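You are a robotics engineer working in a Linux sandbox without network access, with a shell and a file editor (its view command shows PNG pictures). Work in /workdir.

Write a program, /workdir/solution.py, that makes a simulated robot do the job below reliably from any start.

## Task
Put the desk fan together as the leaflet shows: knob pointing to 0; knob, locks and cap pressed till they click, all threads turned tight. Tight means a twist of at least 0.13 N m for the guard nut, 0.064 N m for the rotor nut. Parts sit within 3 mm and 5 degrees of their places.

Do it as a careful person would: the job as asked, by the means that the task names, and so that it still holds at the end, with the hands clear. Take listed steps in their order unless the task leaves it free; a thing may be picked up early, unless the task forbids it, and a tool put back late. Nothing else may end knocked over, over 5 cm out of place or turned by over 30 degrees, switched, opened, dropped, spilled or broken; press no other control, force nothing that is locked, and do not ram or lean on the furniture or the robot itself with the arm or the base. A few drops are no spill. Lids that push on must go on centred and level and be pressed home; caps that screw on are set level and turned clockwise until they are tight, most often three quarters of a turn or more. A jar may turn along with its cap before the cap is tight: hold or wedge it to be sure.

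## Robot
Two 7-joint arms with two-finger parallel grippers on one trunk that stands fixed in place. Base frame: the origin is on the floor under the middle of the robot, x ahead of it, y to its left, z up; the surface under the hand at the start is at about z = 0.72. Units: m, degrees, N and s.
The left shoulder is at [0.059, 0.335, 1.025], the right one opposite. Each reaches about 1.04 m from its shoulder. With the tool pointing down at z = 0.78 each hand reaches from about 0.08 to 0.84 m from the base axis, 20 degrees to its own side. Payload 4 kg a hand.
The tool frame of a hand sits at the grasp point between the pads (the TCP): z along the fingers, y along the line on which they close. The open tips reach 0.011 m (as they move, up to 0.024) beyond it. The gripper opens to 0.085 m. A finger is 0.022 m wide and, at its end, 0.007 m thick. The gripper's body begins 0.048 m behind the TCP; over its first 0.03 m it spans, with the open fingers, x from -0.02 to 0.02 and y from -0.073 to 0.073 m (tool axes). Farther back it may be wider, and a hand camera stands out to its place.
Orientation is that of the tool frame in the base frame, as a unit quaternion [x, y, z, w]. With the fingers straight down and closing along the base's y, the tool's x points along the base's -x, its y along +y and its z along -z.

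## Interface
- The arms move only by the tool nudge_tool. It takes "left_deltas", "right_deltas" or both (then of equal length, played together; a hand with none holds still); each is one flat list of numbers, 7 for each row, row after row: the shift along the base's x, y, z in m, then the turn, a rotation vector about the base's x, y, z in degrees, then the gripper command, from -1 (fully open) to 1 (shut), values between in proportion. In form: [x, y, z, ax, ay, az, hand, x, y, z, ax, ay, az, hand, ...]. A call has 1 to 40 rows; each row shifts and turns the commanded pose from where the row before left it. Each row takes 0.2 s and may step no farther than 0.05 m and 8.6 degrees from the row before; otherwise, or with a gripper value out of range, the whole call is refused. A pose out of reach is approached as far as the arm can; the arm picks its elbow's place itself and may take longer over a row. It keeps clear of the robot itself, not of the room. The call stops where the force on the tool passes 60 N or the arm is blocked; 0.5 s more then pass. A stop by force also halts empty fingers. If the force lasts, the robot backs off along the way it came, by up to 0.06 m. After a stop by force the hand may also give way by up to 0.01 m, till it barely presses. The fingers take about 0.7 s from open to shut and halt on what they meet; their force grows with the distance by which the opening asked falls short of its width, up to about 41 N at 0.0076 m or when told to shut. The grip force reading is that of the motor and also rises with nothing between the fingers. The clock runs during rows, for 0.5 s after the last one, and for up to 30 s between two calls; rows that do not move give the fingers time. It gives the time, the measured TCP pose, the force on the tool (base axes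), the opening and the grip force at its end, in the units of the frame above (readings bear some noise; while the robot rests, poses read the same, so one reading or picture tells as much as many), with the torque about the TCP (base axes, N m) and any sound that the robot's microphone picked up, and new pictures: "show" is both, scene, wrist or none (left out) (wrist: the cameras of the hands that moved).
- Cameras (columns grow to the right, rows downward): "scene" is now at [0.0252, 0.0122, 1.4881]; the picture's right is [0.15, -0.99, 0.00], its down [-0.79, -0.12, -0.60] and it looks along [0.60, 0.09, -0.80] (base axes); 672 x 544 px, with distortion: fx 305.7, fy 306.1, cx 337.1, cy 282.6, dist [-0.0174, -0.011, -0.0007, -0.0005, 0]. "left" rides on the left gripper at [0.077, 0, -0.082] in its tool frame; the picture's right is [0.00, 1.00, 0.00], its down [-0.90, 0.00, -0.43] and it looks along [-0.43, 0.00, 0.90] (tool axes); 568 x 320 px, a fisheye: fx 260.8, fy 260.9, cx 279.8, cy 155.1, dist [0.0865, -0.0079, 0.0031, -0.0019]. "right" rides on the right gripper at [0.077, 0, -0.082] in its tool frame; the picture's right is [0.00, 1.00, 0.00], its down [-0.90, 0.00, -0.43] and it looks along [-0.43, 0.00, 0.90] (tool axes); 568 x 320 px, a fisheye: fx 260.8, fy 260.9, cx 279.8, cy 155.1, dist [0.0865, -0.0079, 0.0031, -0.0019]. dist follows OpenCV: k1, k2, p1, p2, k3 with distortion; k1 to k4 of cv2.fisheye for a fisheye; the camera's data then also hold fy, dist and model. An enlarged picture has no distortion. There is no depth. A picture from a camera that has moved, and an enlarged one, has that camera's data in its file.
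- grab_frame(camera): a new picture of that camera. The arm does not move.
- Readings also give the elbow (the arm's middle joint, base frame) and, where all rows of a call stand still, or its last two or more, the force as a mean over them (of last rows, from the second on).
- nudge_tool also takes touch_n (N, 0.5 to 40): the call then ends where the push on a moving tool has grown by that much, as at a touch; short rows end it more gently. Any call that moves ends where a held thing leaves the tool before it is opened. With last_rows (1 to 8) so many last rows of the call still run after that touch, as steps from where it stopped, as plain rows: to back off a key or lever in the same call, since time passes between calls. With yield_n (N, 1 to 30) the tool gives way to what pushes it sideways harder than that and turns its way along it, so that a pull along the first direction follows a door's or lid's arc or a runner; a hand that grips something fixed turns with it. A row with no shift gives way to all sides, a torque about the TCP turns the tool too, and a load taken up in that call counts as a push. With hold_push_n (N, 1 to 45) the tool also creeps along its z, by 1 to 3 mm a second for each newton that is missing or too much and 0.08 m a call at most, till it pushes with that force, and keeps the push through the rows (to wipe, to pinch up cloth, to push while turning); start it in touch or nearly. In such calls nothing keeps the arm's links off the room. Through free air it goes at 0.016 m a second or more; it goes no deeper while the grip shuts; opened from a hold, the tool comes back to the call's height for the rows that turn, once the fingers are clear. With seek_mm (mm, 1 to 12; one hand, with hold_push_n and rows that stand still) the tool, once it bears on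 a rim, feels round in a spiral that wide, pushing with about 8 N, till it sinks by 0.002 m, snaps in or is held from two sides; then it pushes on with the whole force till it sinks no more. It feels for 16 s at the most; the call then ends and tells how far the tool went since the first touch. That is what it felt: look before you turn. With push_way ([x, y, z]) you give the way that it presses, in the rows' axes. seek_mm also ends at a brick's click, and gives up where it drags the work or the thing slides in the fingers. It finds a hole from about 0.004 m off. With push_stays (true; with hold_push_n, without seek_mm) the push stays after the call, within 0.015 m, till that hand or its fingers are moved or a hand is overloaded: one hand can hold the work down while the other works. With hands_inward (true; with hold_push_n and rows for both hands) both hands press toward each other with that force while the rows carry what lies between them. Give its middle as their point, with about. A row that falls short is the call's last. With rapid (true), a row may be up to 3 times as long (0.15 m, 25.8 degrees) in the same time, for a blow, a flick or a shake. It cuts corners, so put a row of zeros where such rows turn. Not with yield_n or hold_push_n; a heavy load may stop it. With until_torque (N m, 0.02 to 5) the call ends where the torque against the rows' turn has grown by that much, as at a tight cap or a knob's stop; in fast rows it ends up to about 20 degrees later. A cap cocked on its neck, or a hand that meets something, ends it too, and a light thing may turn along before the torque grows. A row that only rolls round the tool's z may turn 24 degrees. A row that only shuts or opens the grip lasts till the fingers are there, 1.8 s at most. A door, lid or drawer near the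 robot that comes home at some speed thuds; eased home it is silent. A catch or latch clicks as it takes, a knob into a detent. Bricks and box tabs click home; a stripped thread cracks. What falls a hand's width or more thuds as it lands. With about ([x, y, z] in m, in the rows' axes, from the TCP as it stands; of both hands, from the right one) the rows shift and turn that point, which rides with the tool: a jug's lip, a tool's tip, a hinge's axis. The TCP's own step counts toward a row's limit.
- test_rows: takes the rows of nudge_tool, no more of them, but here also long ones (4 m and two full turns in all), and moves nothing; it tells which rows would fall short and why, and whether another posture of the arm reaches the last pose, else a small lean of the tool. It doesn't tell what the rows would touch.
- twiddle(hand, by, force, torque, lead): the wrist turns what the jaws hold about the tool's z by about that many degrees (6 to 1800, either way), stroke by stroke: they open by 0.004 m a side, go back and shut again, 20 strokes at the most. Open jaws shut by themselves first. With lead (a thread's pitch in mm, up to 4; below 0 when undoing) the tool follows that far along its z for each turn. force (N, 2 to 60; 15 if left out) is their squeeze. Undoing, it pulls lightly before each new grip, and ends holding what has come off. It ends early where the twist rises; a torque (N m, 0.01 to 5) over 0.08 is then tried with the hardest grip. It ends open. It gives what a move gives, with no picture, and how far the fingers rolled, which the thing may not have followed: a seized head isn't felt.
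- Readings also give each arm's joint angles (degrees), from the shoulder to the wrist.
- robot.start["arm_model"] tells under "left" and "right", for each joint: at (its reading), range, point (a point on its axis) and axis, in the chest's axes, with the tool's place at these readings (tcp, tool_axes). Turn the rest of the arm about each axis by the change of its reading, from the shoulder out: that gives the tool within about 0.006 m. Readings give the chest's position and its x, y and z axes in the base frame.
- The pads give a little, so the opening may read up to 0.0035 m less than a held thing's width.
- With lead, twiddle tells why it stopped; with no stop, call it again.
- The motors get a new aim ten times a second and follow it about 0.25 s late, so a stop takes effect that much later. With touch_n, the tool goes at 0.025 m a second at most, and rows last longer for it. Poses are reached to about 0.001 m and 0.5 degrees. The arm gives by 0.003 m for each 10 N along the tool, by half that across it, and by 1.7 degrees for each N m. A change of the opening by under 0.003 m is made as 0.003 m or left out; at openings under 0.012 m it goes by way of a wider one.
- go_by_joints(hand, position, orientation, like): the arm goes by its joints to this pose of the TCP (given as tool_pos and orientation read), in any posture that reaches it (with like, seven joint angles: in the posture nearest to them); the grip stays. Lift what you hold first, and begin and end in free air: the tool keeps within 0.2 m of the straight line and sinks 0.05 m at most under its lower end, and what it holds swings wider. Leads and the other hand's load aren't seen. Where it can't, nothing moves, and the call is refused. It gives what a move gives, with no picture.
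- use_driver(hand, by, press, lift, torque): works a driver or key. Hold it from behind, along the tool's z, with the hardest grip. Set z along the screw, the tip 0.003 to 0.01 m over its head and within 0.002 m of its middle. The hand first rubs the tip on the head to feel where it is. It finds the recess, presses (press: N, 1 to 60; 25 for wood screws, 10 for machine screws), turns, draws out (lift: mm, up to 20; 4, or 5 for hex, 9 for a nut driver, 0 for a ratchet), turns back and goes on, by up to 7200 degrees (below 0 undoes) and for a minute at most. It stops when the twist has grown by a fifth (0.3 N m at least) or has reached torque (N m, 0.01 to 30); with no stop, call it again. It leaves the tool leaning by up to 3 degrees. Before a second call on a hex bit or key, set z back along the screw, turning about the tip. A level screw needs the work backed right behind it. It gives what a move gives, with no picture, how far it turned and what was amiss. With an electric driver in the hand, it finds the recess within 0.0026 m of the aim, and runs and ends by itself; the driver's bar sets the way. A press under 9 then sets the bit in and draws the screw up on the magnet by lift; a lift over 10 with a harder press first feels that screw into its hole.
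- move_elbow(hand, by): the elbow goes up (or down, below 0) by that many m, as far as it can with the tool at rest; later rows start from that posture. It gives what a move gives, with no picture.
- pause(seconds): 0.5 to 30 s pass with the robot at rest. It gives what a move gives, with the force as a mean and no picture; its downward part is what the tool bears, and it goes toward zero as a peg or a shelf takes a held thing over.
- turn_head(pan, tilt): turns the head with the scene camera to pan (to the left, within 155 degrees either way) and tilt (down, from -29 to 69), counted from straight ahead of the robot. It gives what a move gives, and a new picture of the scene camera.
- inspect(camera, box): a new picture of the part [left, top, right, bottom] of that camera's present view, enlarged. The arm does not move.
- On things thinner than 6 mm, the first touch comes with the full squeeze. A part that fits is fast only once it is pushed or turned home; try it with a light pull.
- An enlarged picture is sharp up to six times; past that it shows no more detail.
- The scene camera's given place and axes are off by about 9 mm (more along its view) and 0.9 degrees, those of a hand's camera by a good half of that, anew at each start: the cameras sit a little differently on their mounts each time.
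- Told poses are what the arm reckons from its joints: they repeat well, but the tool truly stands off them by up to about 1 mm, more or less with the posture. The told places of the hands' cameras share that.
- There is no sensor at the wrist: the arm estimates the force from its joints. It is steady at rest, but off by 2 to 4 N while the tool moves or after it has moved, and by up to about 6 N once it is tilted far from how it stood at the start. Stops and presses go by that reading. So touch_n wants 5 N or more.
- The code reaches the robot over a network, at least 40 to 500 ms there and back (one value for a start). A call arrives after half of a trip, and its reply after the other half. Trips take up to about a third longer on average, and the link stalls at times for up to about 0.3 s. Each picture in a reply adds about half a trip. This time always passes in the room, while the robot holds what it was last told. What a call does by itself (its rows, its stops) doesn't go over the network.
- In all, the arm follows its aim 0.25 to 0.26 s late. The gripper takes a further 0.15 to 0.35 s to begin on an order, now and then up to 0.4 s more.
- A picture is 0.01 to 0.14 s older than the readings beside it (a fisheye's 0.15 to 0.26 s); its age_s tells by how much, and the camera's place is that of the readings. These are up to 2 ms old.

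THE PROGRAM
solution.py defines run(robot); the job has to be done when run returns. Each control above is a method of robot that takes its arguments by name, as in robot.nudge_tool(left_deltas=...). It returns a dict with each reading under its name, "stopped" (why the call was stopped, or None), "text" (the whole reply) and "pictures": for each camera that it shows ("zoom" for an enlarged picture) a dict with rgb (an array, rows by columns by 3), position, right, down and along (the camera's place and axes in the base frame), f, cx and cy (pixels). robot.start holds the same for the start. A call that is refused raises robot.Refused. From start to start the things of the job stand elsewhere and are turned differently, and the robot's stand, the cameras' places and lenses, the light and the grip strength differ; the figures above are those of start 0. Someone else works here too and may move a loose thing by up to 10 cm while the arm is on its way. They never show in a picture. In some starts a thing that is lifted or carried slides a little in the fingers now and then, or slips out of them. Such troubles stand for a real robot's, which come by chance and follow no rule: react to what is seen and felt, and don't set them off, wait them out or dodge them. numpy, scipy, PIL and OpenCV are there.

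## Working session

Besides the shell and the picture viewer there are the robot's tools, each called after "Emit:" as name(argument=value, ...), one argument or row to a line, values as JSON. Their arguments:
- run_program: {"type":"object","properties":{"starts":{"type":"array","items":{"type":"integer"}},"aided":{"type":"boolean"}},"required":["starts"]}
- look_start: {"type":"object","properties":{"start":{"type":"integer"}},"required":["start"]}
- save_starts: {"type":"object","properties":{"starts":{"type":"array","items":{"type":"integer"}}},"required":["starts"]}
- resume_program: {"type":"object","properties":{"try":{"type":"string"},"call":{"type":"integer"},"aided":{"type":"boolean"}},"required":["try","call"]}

Start 0 reads:
t: 0.0
left_tool_pos: [0.4924, 0.2301, 1.0195]
left_orientation: [0.0, 1.0, 0.0, 0.001]
left_force: [0.0, 0.0, 0.0]
left_wrist_torque: [0.0, 0.0, 0.0]
left_grip_width: 0.0851
left_grasp_force: 0.0
left_joint angles: [-8.3, 22.9, -30.9, 86.3, 12.0, 74.1, 156.0]
left_elbow: [0.2182, 0.359, 1.4141]
right_tool_pos: [0.5006, -0.212, 1.0605]
right_orientation: [0.001, 1.0, 0.002, 0.001]
right_force: [0.0, 0.0, 0.0]
right_wrist_torque: [0.0, 0.0, 0.0]
right_grip_width: 0.0851
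right_grasp_force: 0.0
right_joint angles: [-16.7, 28.2, -52.1, 77.7, 21.9, 84.3, 145.9]
right_elbow: [0.2441, -0.393, 1.3981]
chest position: [0.0, -0.0001, 1.0249]
chest axes: [[1.0, -0.0002, 0.0], [0.0002, 1.0, 0.0], [0.0, 0.0, 1.0]]
head pan, tilt: [8.6, 52.8]
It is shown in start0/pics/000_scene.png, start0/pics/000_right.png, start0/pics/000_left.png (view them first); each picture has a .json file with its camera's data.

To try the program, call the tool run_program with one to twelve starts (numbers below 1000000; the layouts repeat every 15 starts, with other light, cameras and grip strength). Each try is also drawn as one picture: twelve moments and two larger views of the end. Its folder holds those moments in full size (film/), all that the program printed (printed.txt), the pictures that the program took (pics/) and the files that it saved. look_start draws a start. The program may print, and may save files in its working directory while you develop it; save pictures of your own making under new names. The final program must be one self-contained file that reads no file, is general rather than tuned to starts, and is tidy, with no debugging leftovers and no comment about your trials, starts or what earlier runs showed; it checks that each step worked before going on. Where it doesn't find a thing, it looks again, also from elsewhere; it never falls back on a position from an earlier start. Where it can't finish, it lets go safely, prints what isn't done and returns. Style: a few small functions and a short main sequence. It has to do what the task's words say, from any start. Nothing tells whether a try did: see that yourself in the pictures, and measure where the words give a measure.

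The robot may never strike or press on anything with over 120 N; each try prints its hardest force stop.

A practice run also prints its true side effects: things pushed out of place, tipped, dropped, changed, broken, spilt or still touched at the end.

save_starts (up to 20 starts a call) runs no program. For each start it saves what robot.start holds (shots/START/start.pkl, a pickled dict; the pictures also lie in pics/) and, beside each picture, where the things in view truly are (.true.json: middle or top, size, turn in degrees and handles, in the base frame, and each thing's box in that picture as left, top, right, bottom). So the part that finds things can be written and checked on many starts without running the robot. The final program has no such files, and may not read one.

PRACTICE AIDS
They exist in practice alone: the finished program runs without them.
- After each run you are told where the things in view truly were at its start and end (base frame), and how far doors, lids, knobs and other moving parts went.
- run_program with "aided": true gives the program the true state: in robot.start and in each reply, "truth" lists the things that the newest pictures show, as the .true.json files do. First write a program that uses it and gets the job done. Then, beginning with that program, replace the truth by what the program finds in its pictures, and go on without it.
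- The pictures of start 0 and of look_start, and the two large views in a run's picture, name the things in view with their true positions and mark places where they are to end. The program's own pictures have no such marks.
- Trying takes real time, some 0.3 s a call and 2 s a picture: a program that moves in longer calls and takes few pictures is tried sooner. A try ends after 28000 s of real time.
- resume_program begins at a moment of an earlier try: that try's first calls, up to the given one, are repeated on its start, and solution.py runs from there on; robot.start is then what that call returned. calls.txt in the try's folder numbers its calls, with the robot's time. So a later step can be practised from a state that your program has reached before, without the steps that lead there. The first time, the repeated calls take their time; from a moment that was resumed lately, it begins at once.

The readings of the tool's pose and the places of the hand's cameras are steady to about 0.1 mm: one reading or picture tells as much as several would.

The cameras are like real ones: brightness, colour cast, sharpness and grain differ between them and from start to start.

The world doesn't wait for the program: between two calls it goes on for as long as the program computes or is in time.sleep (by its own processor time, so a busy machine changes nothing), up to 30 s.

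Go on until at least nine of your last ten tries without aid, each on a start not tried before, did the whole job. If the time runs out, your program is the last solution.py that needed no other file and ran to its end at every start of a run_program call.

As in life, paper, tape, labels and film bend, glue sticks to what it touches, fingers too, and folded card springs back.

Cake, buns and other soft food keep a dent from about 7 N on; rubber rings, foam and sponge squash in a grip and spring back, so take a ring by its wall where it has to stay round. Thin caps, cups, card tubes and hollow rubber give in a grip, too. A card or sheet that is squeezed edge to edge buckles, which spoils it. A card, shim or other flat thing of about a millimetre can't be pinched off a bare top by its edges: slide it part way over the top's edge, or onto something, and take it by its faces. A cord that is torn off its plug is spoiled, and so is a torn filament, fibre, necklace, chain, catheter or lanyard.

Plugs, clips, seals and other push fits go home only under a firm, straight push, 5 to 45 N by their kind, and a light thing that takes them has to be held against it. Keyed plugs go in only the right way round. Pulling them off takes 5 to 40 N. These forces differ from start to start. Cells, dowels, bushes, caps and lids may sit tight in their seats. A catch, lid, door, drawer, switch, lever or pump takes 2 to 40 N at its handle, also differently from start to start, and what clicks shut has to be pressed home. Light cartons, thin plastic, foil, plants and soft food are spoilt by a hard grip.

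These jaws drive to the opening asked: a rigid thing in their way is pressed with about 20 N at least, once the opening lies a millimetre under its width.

```bash
cd /workdir; ls -laR . | head -50; cat start0/pics/*.json; nproc; free -g; python3 -V; python3 -c "import cv2, scipy, numpy; print(cv2.__version__, scipy.__version__, numpy.__version__)"
```

```text
.:
total 16
drwxr-xr-x  4 agent agent 4096 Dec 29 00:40 .
drwxr-xr-x 22 root  root  4096 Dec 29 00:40 ..
drwxr-xr-x  2 agent agent 4096 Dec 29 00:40 pics
drwxr-xr-x  3 agent agent 4096 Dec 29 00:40 start0

./pics:
total 8
drwxr-xr-x 2 agent agent 4096 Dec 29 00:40 .
drwxr-xr-x 4 agent agent 4096 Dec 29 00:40 ..

./start0:
total 12
drwxr-xr-x 3 agent agent 4096 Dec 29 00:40 .
drwxr-xr-x 4 agent agent 4096 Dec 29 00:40 ..
drwxr-xr-x 2 agent agent 4096 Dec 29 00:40 pics

./start0/pics:
total 1156
drwxr-xr-x 2 agent agent   4096 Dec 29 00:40 .
drwxr-xr-x 3 agent agent   4096 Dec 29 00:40 ..
-rw-r--r-- 1 agent agent    273 Jan  1  1970 000_left.json
-rw-r--r-- 1 agent agent 283884 Jan  1  1970 000_left.png
-rw-r--r-- 1 agent agent    271 Jan  1  1970 000_right.json
-rw-r--r-- 1 agent agent 292777 Jan  1  1970 000_right.png
-rw-r--r-- 1 agent agent    278 Jan  1  1970 000_scene.json
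-rw-r--r-- 1 agent agent 578077 Jan  1  1970 000_scene.png
{"position": [0.4151, 0.2302, 1.1008], "right": [-0.0018, 1.0, -0.0001], "down": [0.9022, 0.0017, 0.4313], "along": [0.4313, 0.0008, -0.9022], "f": 260.8, "cx": 279.8, "cy": 155.1, "fy": 260.9, "dist": [0.0865, -0.0079, 0.0031, -0.0019], "model": "fisheye", "age_s": 0.236}{"position": [0.4238, -0.213, 1.1418], "right": [-0.0004, 1.0, 0.0031], "down": [0.902, -0.0009, 0.4316], "along": [0.4316, 0.0029, -0.902], "f": 260.8, "cx": 279.8, "cy": 155.1, "fy": 260.9, "dist": [0.0865, -0.0079, 0.0031, -0.0019], "model": "fisheye", "age_s": 0.219}{"position": [0.0252, 0.0122, 1.4881], "right": [0.1486, -0.9889, 0.0], "down": [-0.7875, -0.1184, -0.6048], "along": [0.5981, 0.0899, -0.7964], "f": 305.7, "cx": 337.1, "cy": 282.6, "fy": 306.1, "dist": [-0.0174, -0.011, -0.0007, -0.0005, 0], "model": "radial", "age_s": 0.047}2
               total        used        free      shared  buff/cache   available
Mem:               3           0           3           0           0           3
Swap:              0           0           0
Python 3.13.15
4.12.0 1.16.1 2.3.5
```

View /workdir/start0/pics/000_scene.png

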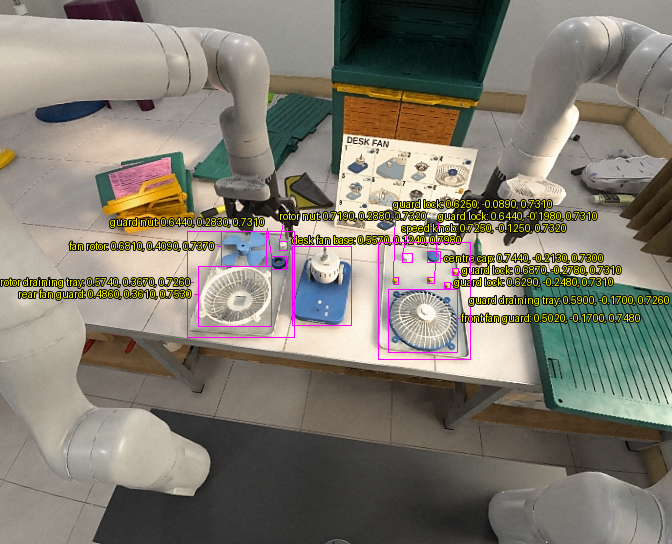

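View /workdir/start0/pics/000_right.png

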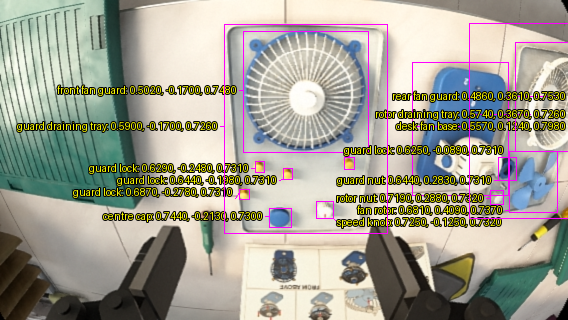

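View /workdir/start0/pics/000_left.png

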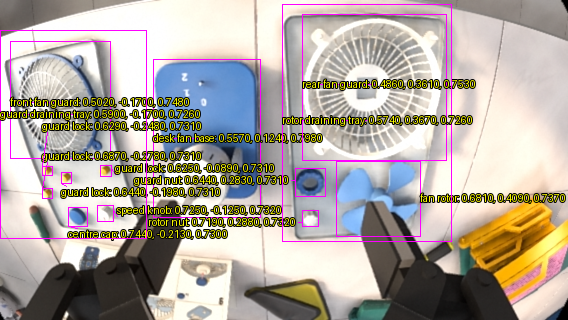

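```bash
cd /workdir; cat > solution.py <<'EOF'
import numpy as np, pickle
from PIL import Image
def run(robot):
    s = robot.start
    print({k:(v if k not in('pictures',) else list(v)) for k,v in s.items()})
    for name, box in [('leaf',[330,125,490,245]),('l1',[335,130,415,190]),('l2',[405,135,485,195]),('l3',[335,175,415,235]),('l4',[400,180,480,240]),('base',[280,235,370,335]),('trayl',[185,220,300,340]),('trayr',[370,235,480,365])]:
        r = robot.inspect(camera='scene', box=box)
        Image.fromarray(r['pictures']['zoom']['rgb']).save(name+'.png')
        print(name, r['pictures']['zoom']['rgb'].shape, {k:v for k,v in r['pictures']['zoom'].items() if k!='rgb'})
    print(r['text'])
EOF
```

```text
(no output)
```

Emit:
run_program(
  starts=[0],
  aided=true,
)

```text
start 0: the program ran to its end; ended at 4 s after 8 calls; force stops 0; side effects: none; picture: runs/001_start0/film.png
truly, at the start (base frame, m): desk fan base middle [0.557, 0.124, 0.798], turned -91.0 degrees; rear fan guard middle [0.486, 0.361, 0.753], turned -86.0 degrees; fan rotor middle [0.681, 0.409, 0.737], turned -41.0 degrees; front fan guard middle [0.502, -0.17, 0.748], turned -90.0 degrees; speed knob middle [0.725, -0.125, 0.732], turned -90.0 degrees; guard nut middle [0.644, 0.283, 0.731], turned -86.0 degrees; rotor nut middle [0.719, 0.288, 0.732], turned -86.0 degrees; guard lock middle [0.625, -0.089, 0.731], turned -94.0 degrees; guard lock middle [0.644, -0.198, 0.731], turned -29.0 degrees; guard lock middle [0.687, -0.278, 0.731], turned -84.0 degrees; guard lock middle [0.629, -0.248, 0.731], turned 120.0 degrees; centre cap middle [0.744, -0.213, 0.73], turned 90.0 degrees; rotor draining tray middle [0.574, 0.367, 0.726], turned -86.0 degrees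; guard draining tray middle [0.59, -0.17, 0.726], turned -90.0 degrees
truly, at the end (base frame, m): desk fan base middle [0.557, 0.124, 0.798], turned -91.0 degrees; rear fan guard middle [0.486, 0.361, 0.753], turned -86.0 degrees; fan rotor middle [0.681, 0.409, 0.737], turned -41.0 degrees; front fan guard middle [0.502, -0.17, 0.748], turned -90.0 degrees; speed knob middle [0.725, -0.125, 0.732], turned -90.0 degrees; guard nut middle [0.644, 0.283, 0.731], turned -86.0 degrees; rotor nut middle [0.719, 0.288, 0.732], turned -86.0 degrees; guard lock middle [0.625, -0.089, 0.731], turned -94.0 degrees; guard lock middle [0.644, -0.198, 0.731], turned -29.0 degrees; guard lock middle [0.687, -0.278, 0.731], turned -84.0 degrees; guard lock middle [0.629, -0.248, 0.731], turned 120.0 degrees; centre cap middle [0.744, -0.213, 0.73], turned 90.0 degrees; rotor draining tray middle [0.574, 0.367, 0.726], turned -86.0 degrees; guard draining tray middle [0.59, -0.17, 0.726], turned -90.0 degrees
5], [0.5003, -0.213, 0.3453], [0.5004, -0.2124, 0.1779]], 'axis': [[0.0, 0.0, 1.0], [0.2871, 0.9579, 0.0], [-0.4533, 0.1359, -0.8809], [-0.4894, 0.7881, 0.3734], [-0.8247, -0.5574, 0.0957], [-0.5599, 0.8286, 0.0016], [-0.0015, -0.0029, 1.0]], 'slides': [False, False, False, False, False, False, False], 'tcp': [0.5007, -0.2119, 0.0358], 'tool_axes': [[-1.0, 0.0018, -0.0015], [0.0018, 1.0, 0.0029], [0.0015, 0.0029, -1.0]]}}}
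leaf (544, 672, 3) {'position': array([0.0252, 0.0122, 1.4881]), 'right': array([ 0.1489, -0.9889,  0.    ]), 'down': array([-0.7875, -0.1186, -0.6048]), 'along': array([ 0.598 ,  0.09  , -0.7964]), 'f': 1268.6, 'cx': 29.3, 'cy': 680.1, 'age_s': 0.024}
l1 (544, 672, 3) {'position': array([0.0252, 0.0122, 1.4881]), 'right': array([ 0.1488, -0.9889,  0.    ]), 'down': array([-0.7875, -0.1185, -0.6048]), 'along': array([ 0.5981,  0.09  , -0.7964]), 'f': 2552.2, 'cx': 17.5, 'cy': 1297.9, 'age_s': 0.042}
l2 (544, 672, 3) {'position': array([0.0252, 0.0122, 1.4881]), 'right': array([ 0.1488, -0.9889,  0.    ]), 'down': array([-0.7875, -0.1185, -0.6048]), 'along': array([ 0.5981,  0.09  , -0.7964]), 'f': 2519.2, 'cx': -560.7, 'cy': 1246.7, 'age_s': 0.027}
l3 (544, 672, 3) {'position': array([0.0252, 0.0122, 1.4881]), 'right': array([ 0.1488, -0.9889,  0.    ]), 'down': array([-0.7875, -0.1185, -0.6048]), 'along': array([ 0.5981,  0.09  , -0.7964]), 'f': 2558.2, 'cx': 17.6, 'cy': 921.8, 'age_s': 0.022}
l4 (544, 672, 3) {'position': array([0.0252, 0.0122, 1.4881]), 'right': array([ 0.1488, -0.9889,  0.    ]), 'down': array([-0.7875, -0.1185, -0.6048]), 'along': array([ 0.5981,  0.09  , -0.7964]), 'f': 2537.0, 'cx': -522.6, 'cy': 876.3, 'age_s': 0.027}
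base (544, 672, 3) {'position': array([0.0252, 0.0122, 1.4881]), 'right': array([ 0.1488, -0.9889,  0.    ]), 'down': array([-0.7875, -0.1185, -0.6048]), 'along': array([ 0.5981,  0.09  , -0.7964]), 'f': 1663.9, 'cx': 401.6, 'cy': 258.6, 'age_s': 0.022}
trayl (544, 672, 3) {'position': array([0.0252, 0.0122, 1.4881]), 'right': array([ 0.1488, -0.9889,  0.    ]), 'down': array([-0.7875, -0.1185, -0.6048]), 'along': array([ 0.5981,  0.09  , -0.7964]), 'f': 1380.6, 'cx': 765.0, 'cy': 283.3, 'age_s': 0.037}
trayr (544, 672, 3) {'position': array([0.0252, 0.0122, 1.4881]), 'right': array([ 0.1488, -0.9889,  0.    ]), 'down': array([-0.7875, -0.1185, -0.6048]), 'along': array([ 0.5981,  0.09  , -0.7964]), 'f': 1273.3, 'cx': -32.3, 'cy': 198.7, 'age_s': 0.022}
4.17 times; it has an f, cx and cy of its own
```

Emit:
save_starts(
  starts=[0,1,2,3,4,5,6,7,8,9,10,11,12,13,14],
)

```text
shots/0: start.pkl, pics/000_scene.true.json, pics/000_right.true.json, pics/000_left.true.json
shots/1: start.pkl, pics/000_scene.true.json, pics/000_right.true.json, pics/000_left.true.json
shots/2: start.pkl, pics/000_scene.true.json, pics/000_right.true.json, pics/000_left.true.json
shots/3: start.pkl, pics/000_scene.true.json, pics/000_right.true.json, pics/000_left.true.json
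shots/4: start.pkl, pics/000_scene.true.json, pics/000_right.true.json, pics/000_left.true.json
shots/5: start.pkl, pics/000_scene.true.json, pics/000_right.true.json, pics/000_left.true.json
shots/6: start.pkl, pics/000_scene.true.json, pics/000_right.true.json, pics/000_left.true.json
shots/7: start.pkl, pics/000_scene.true.json, pics/000_right.true.json, pics/000_left.true.json
shots/8: start.pkl, pics/000_scene.true.json, pics/000_right.true.json, pics/000_left.true.json
shots/9: start.pkl, pics/000_scene.true.json, pics/000_right.true.json, pics/000_left.true.json
shots/10: start.pkl, pics/000_scene.true.json, pics/000_right.true.json, pics/000_left.true.json
shots/11: start.pkl, pics/000_scene.true.json, pics/000_right.true.json, pics/000_left.true.json
shots/12: start.pkl, pics/000_scene.true.json, pics/000_right.true.json, pics/000_left.true.json
shots/13: start.pkl, pics/000_scene.true.json, pics/000_right.true.json, pics/000_left.true.json
shots/14: start.pkl, pics/000_scene.true.json, pics/000_right.true.json, pics/000_left.true.json
```

```bash
cd /workdir; ls -R runs/001_start0 | head -60; head -c 9000 runs/001_start0/printed.txt; echo; cat shots/0/pics/000_scene.true.json
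```

```text
runs/001_start0:
base.png
calls.txt
film
film.png
l1.png
l2.png
l3.png
l4.png
leaf.png
pics
printed.txt
solution.py
trayl.png
trayr.png

runs/001_start0/film:
00_0s.png
01_0s.png
02_0s.png
03_0s.png
04_0s.png
05_0s.png
06_4s.png
07_4s.png
08_4s.png
09_4s.png
10_4s.png
11_4s.png

runs/001_start0/pics:
000_left.json
000_left.png
000_right.json
000_right.png
000_scene.json
000_scene.png
001_zoom.json
001_zoom.png
002_zoom.json
002_zoom.png
003_zoom.json
003_zoom.png
004_zoom.json
004_zoom.png
005_zoom.json
005_zoom.png
006_zoom.json
006_zoom.png
007_zoom.json
007_zoom.png
008_zoom.json
008_zoom.png
{'stopped': None, 'text': 't: 0.0\nleft_tool_pos: [0.4924, 0.2301, 1.0195]\nleft_orientation: [0.0, 1.0, 0.0, 0.001]\nleft_force: [0.0, 0.0, 0.0]\nleft_wrist_torque: [0.0, 0.0, 0.0]\nleft_grip_width: 0.0851\nleft_grasp_force: 0.0\nleft_joint angles: [-8.3, 22.9, -30.9, 86.3, 12.0, 74.1, 156.0]\nleft_elbow: [0.2182, 0.359, 1.4141]\nright_tool_pos: [0.5006, -0.212, 1.0605]\nright_orientation: [0.001, 1.0, 0.002, 0.001]\nright_force: [0.0, 0.0, 0.0]\nright_wrist_torque: [0.0, 0.0, 0.0]\nright_grip_width: 0.0851\nright_grasp_force: 0.0\nright_joint angles: [-16.7, 28.2, -52.1, 77.7, 21.9, 84.3, 145.9]\nright_elbow: [0.2441, -0.393, 1.3981]\nchest position: [0.0, -0.0001, 1.0249]\nchest axes: [[1.0, -0.0002, 0.0], [0.0002, 1.0, 0.0], [0.0, 0.0, 1.0]]\nhead pan, tilt: [8.6, 52.8]', 't': 0.0, 'left_tool_pos': [0.4924, 0.2301, 1.0195], 'left_orientation': [0.0, 1.0, 0.0, 0.001], 'left_force': [0.0, 0.0, 0.0], 'left_wrist_torque': [0.0, 0.0, 0.0], 'left_grip_width': 0.0851, 'left_grasp_force': 0.0, 'left_joint angles': [-8.3, 22.9, -30.9, 86.3, 12.0, 74.1, 156.0], 'left_elbow': [0.2182, 0.359, 1.4141], 'right_tool_pos': [0.5006, -0.212, 1.0605], 'right_orientation': [0.001, 1.0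, 0.002, 0.001], 'right_force': [0.0, 0.0, 0.0], 'right_wrist_torque': [0.0, 0.0, 0.0], 'right_grip_width': 0.0851, 'right_grasp_force': 0.0, 'right_joint angles': [-16.7, 28.2, -52.1, 77.7, 21.9, 84.3, 145.9], 'right_elbow': [0.2441, -0.393, 1.3981], 'chest position': [0.0, -0.0001, 1.0249], 'chest axes': [[1.0, -0.0002, 0.0], [0.0002, 1.0, 0.0], [0.0, 0.0, 1.0]], 'head pan, tilt': [8.6, 52.8], 'truth': [{'name': 'desk fan base', 'centre': [0.557, 0.124, 0.798], 'size': [0.15, 0.22, 0.156], 'yaw': -91.0, 'tilt': 0, 'foot_top_z': [0.72, 0.876]}, {'name': 'rear fan guard', 'centre': [0.486, 0.361, 0.753], 'size': [0.194, 0.194, 0.058], 'yaw': -86.0, 'tilt': 0, 'foot_top_z': [0.724, 0.782]}, {'name': 'fan rotor', 'centre': [0.681, 0.409, 0.737], 'size': [0.163, 0.163, 0.026], 'yaw': -41.0, 'tilt': 0, 'foot_top_z': [0.724, 0.75]}, {'name': 'front fan guard', 'centre': [0.502, -0.17, 0.748], 'size': [0.194, 0.194, 0.049], 'yaw': -90.0, 'tilt': 0, 'foot_top_z': [0.724, 0.773]}, {'name': 'speed knob', 'centre': [0.725, -0.125, 0.732], 'size': [0.028, 0.028, 0.017], 'yaw': -90.0, 'tilt': 0, 'foot_top_z': [0.724, 0.741]}, {'name': 'guard nut', 'centre': [0.644, 0.283, 0.731], 'size': [0.048, 0.048, 0.014], 'yaw': -86.0, 'tilt': 0, 'foot_top_z': [0.724, 0.738]}, {'name': 'rotor nut', 'centre': [0.719, 0.288, 0.732], 'size': [0.028, 0.028, 0.016], 'yaw': -86.0, 'tilt': 0, 'foot_top_z': [0.724, 0.74]}, {'name': 'guard lock', 'centre': [0.625, -0.089, 0.731], 'size': [0.016, 0.016, 0.015], 'yaw': -94.0, 'tilt': 0, 'foot_top_z': [0.724, 0.739]}, {'name': 'guard lock', 'centre': [0.644, -0.198, 0.731], 'size': [0.016, 0.016, 0.015], 'yaw': -29.0, 'tilt': 0, 'foot_top_z': [0.724, 0.739]}, {'name': 'guard lock', 'centre': [0.687, -0.278, 0.731], 'size': [0.016, 0.016, 0.015], 'yaw': -84.0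, 'tilt': 0, 'foot_top_z': [0.724, 0.739]}, {'name': 'guard lock', 'centre': [0.629, -0.248, 0.731], 'size': [0.016, 0.016, 0.015], 'yaw': 120.0, 'tilt': 0, 'foot_top_z': [0.724, 0.739]}, {'name': 'centre cap', 'centre': [0.744, -0.213, 0.73], 'size': [0.042, 0.042, 0.013], 'yaw': 90.0, 'tilt': 0, 'foot_top_z': [0.724, 0.737]}, {'name': 'rotor draining tray', 'centre': [0.574, 0.367, 0.726], 'size': [0.24, 0.39, 0.012], 'yaw': -86.0, 'tilt': 0, 'foot_top_z': [0.72, 0.732]}, {'name': 'guard draining tray', 'centre': [0.59, -0.17, 0.726], 'size': [0.24, 0.39, 0.012], 'yaw': -90.0, 'tilt': 0, 'foot_top_z': [0.72, 0.732]}], 'pictures': ['scene', 'right', 'left'], 'arm_model': {'left': {'at': [-8.25, 22.9, -30.92, 86.3, 12.0, 74.06, 156.04], 'range': [[-175.0, 175.0], [-126.0, 126.0], [-175.0, 175.0], [2.0, 145.0], [-175.0, 175.0], [-117.0, 117.0], [-175.0, 175.0]], 'point': [[0.06, 0.33, -0.1284], [0.0592, 0.3353, 0.0], [0.1393, 0.3534, 0.1938], [0.2182, 0.3593, 0.3889], [0.3992, 0.272, 0.3331], [0.4922, 0.2305, 0.3041], [0.4923, 0.2303, 0.1367]], 'axis': [[0.0, 0.0, -1.0], [-0.1435, 0.9896, 0.0], [0.3851, 0.0559, 0.9212], [0.3452, 0.917, -0.1999], [0.8789, -0.3906, -0.2737], [0.4061, 0.9138, 0.0], [0.0009, -0.0004, -1.0]], 'slides': [False, False, False, False, False, False, False], 'tcp': [0.4924, 0.2302, -0.0054], 'tool_axes': [[-1.0, 0.0, -0.0009], [0.0, 1.0, -0.0004], [0.0009, -0.0004, -1.0]]}, 'right': {'at': [-16.68, 28.25, -52.09, 77.65, 21.94, 84.34, 145.85], 'range': [[-175.0, 175.0], [-126.0, 126.0], [-175.0, 175.0], [2.0, 145.0], [-175.0, 175.0], [-117.0, 117.0], [-175.0, 175.0]], 'point': [[0.06, -0.33, -0.1284], [0.0585, -0.3351, 0.0], [0.152, -0.3698, 0.1853], [0.2443, -0.3934, 0.373], [0.413, -0.2722, 0.3555], [0.5003, -0.213, 0.3453], [0.5004, -0.2124, 0.1779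]], 'axis': [[0.0, 0.0, 1.0], [0.2871, 0.9579, 0.0], [-0.4533, 0.1359, -0.8809], [-0.4894, 0.7881, 0.3734], [-0.8247, -0.5574, 0.0957], [-0.5599, 0.8286, 0.0016], [-0.0015, -0.0029, 1.0]], 'slides': [False, False, False, False, False, False, False], 'tcp': [0.5007, -0.2119, 0.0358], 'tool_axes': [[-1.0, 0.0018, -0.0015], [0.0018, 1.0, 0.0029], [0.0015, 0.0029, -1.0]]}}}
leaf (544, 672, 3) {'position': array([0.0252, 0.0122, 1.4881]), 'right': array([ 0.1489, -0.9889,  0.    ]), 'down': array([-0.7875, -0.1186, -0.6048]), 'along': array([ 0.598 ,  0.09  , -0.7964]), 'f': 1268.6, 'cx': 29.3, 'cy': 680.1, 'age_s': 0.024}
l1 (544, 672, 3) {'position': array([0.0252, 0.0122, 1.4881]), 'right': array([ 0.1488, -0.9889,  0.    ]), 'down': array([-0.7875, -0.1185, -0.6048]), 'along': array([ 0.5981,  0.09  , -0.7964]), 'f': 2552.2, 'cx': 17.5, 'cy': 1297.9, 'age_s': 0.042}
l2 (544, 672, 3) {'position': array([0.0252, 0.0122, 1.4881]), 'right': array([ 0.1488, -0.9889,  0.    ]), 'down': array([-0.7875, -0.1185, -0.6048]), 'along': array([ 0.5981,  0.09  , -0.7964]), 'f': 2519.2, 'cx': -560.7, 'cy': 1246.7, 'age_s': 0.027}
l3 (544, 672, 3) {'position': array([0.0252, 0.0122, 1.4881]), 'right': array([ 0.1488, -0.9889,  0.    ]), 'down': array([-0.7875, -0.1185, -0.6048]), 'along': array([ 0.5981,  0.09  , -0.7964]), 'f': 2558.2, 'cx': 17.6, 'cy': 921.8, 'age_s': 0.022}
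l4 (544, 672, 3) {'position': array([0.0252, 0.0122, 1.4881]), 'right': array([ 0.1488, -0.9889,  0.    ]), 'down': array([-0.7875, -0.1185, -0.6048]), 'along': array([ 0.5981,  0.09  , -0.7964]), 'f': 2537.0, 'cx': -522.6, 'cy': 876.3, 'age_s': 0.027}
base (544, 672, 3) {'position': array([0.0252, 0.0122, 1.4881]), 'right': array([ 0.1488, -0.9889,  0.    ]), 'down': array([-0.7875, -0.1185, -0.6048]), 'along': array([ 0.5981,  0.09  , -0.7964]), 'f': 1663.9, 'cx': 401.6, 'cy': 258.6, 'age_s': 0.022}
trayl (544, 672, 3) {'position': array([0.0252, 0.0122, 1.4881]), 'right': array([ 0.1488, -0.9889,  0.    ]), 'down': array([-0.7875, -0.1185, -0.6048]), 'along': array([ 0.5981,  0.09  , -0.7964]), 'f': 1380.6, 'cx': 765.0, 'cy': 283.3, 'age_s': 0.037}
trayr (544, 672, 3) {'position': array([0.0252, 0.0122, 1.4881]), 'right': array([ 0.1488, -0.9889,  0.    ]), 'down': array([-0.7875, -0.1185, -0.6048]), 'along': array([ 0.5981,  0.09  , -0.7964]), 'f': 1273.3, 'cx': -32.3, 'cy': 198.7, 'age_s': 0.022}
4.17 times; it has an f, cx and cy of its own

{"time_s": 0.0, "things": [{"name": "desk fan base", "centre": [0.557, 0.124, 0.798], "size": [0.15, 0.22, 0.156], "yaw": -91.0, "tilt": 0, "foot_top_z": [0.72, 0.876], "box": [292, 246, 351, 325]}, {"name": "rear fan guard", "centre": [0.486, 0.361, 0.753], "size": [0.194, 0.194, 0.058], "yaw": -86.0, "tilt": 0, "foot_top_z": [0.724, 0.782], "box": [198, 266, 271, 326]}, {"name": "fan rotor", "centre": [0.681, 0.409, 0.737], "size": [0.163, 0.163, 0.026], "yaw": -41.0, "tilt": 0, "foot_top_z": [0.724, 0.75], "box": [221, 231, 266, 266]}, {"name": "front fan guard", "centre": [0.502, -0.17, 0.748], "size": [0.194, 0.194, 0.049], "yaw": -90.0, "tilt": 0, "foot_top_z": [0.724, 0.773], "box": [388, 289, 457, 352]}, {"name": "speed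 knob", "centre": [0.725, -0.125, 0.732], "size": [0.028, 0.028, 0.017], "yaw": -90.0, "tilt": 0, "foot_top_z": [0.724, 0.741], "box": [402, 253, 412, 262]}, {"name": "guard nut", "centre": [0.644, 0.283, 0.731], "size": [0.048, 0.048, 0.014], "yaw": -86.0, "tilt": 0, "foot_top_z": [0.724, 0.738], "box": [271, 256, 286, 269]}, {"name": "rotor nut", "centre": [0.719, 0.288, 0.732], "size": [0.028, 0.028, 0.016], "yaw": -86.0, "tilt": 0, "foot_top_z": [0.724, 0.74], "box": [279, 241, 287, 250]}, {"name": "guard lock", "centre": [0.625, -0.089, 0.731], "size": [0.016, 0.016, 0.015], "yaw": -94.0, "tilt": 0, "foot_top_z": [0.724, 0.739], "box": [393, 277, 398, 284]}, {"name": "guard lock", "centre": [0.644, -0.198, 0.731], "size": [0.016, 0.016, 0.015], "yaw": -29.0, "tilt": 0, "foot_top_z": [0.724, 0.739], "box": [427, 277, 434, 283]}, {"name": "guard lock", "centre": [0.687, -0.278, 0.731], "size": [0.016, 0.016, 0.015], "yaw": -84.0, "tilt": 0, "foot_top_z": [0.724, 0.739], "box": [452, 268, 458, 275]}, {"name": "guard lock", "centre": [0.629, -0.248, 0.731], "size": [0.016, 0.016, 0.015], "yaw": 120.0, "tilt": 0, "foot_top_z": [0.724, 0.739], "box": [444, 282, 450, 288]}, {"name": "centre cap", "centre": [0.744, -0.213, 0.73], "size": [0.042, 0.042, 0.013], "yaw": 90.0, "tilt": 0, "foot_top_z": [0.724, 0.737], "box": [427, 251, 440, 262]}, {"name": "rotor draining tray", "centre": [0.574, 0.367, 0.726], "size": [0.24, 0.39, 0.012], "yaw": -86.0, "tilt": 0, "foot_top_z": [0.72, 0.732], "box": [187, 231, 294, 337]}, {"name": "guard draining tray", "centre": [0.59, -0.17, 0.726], "size": [0.24, 0.39, 0.012], "yaw": -90.0, "tilt": 0, "foot_top_z": [0.72, 0.732], "box": [378, 242, 470, 359]}]}
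```

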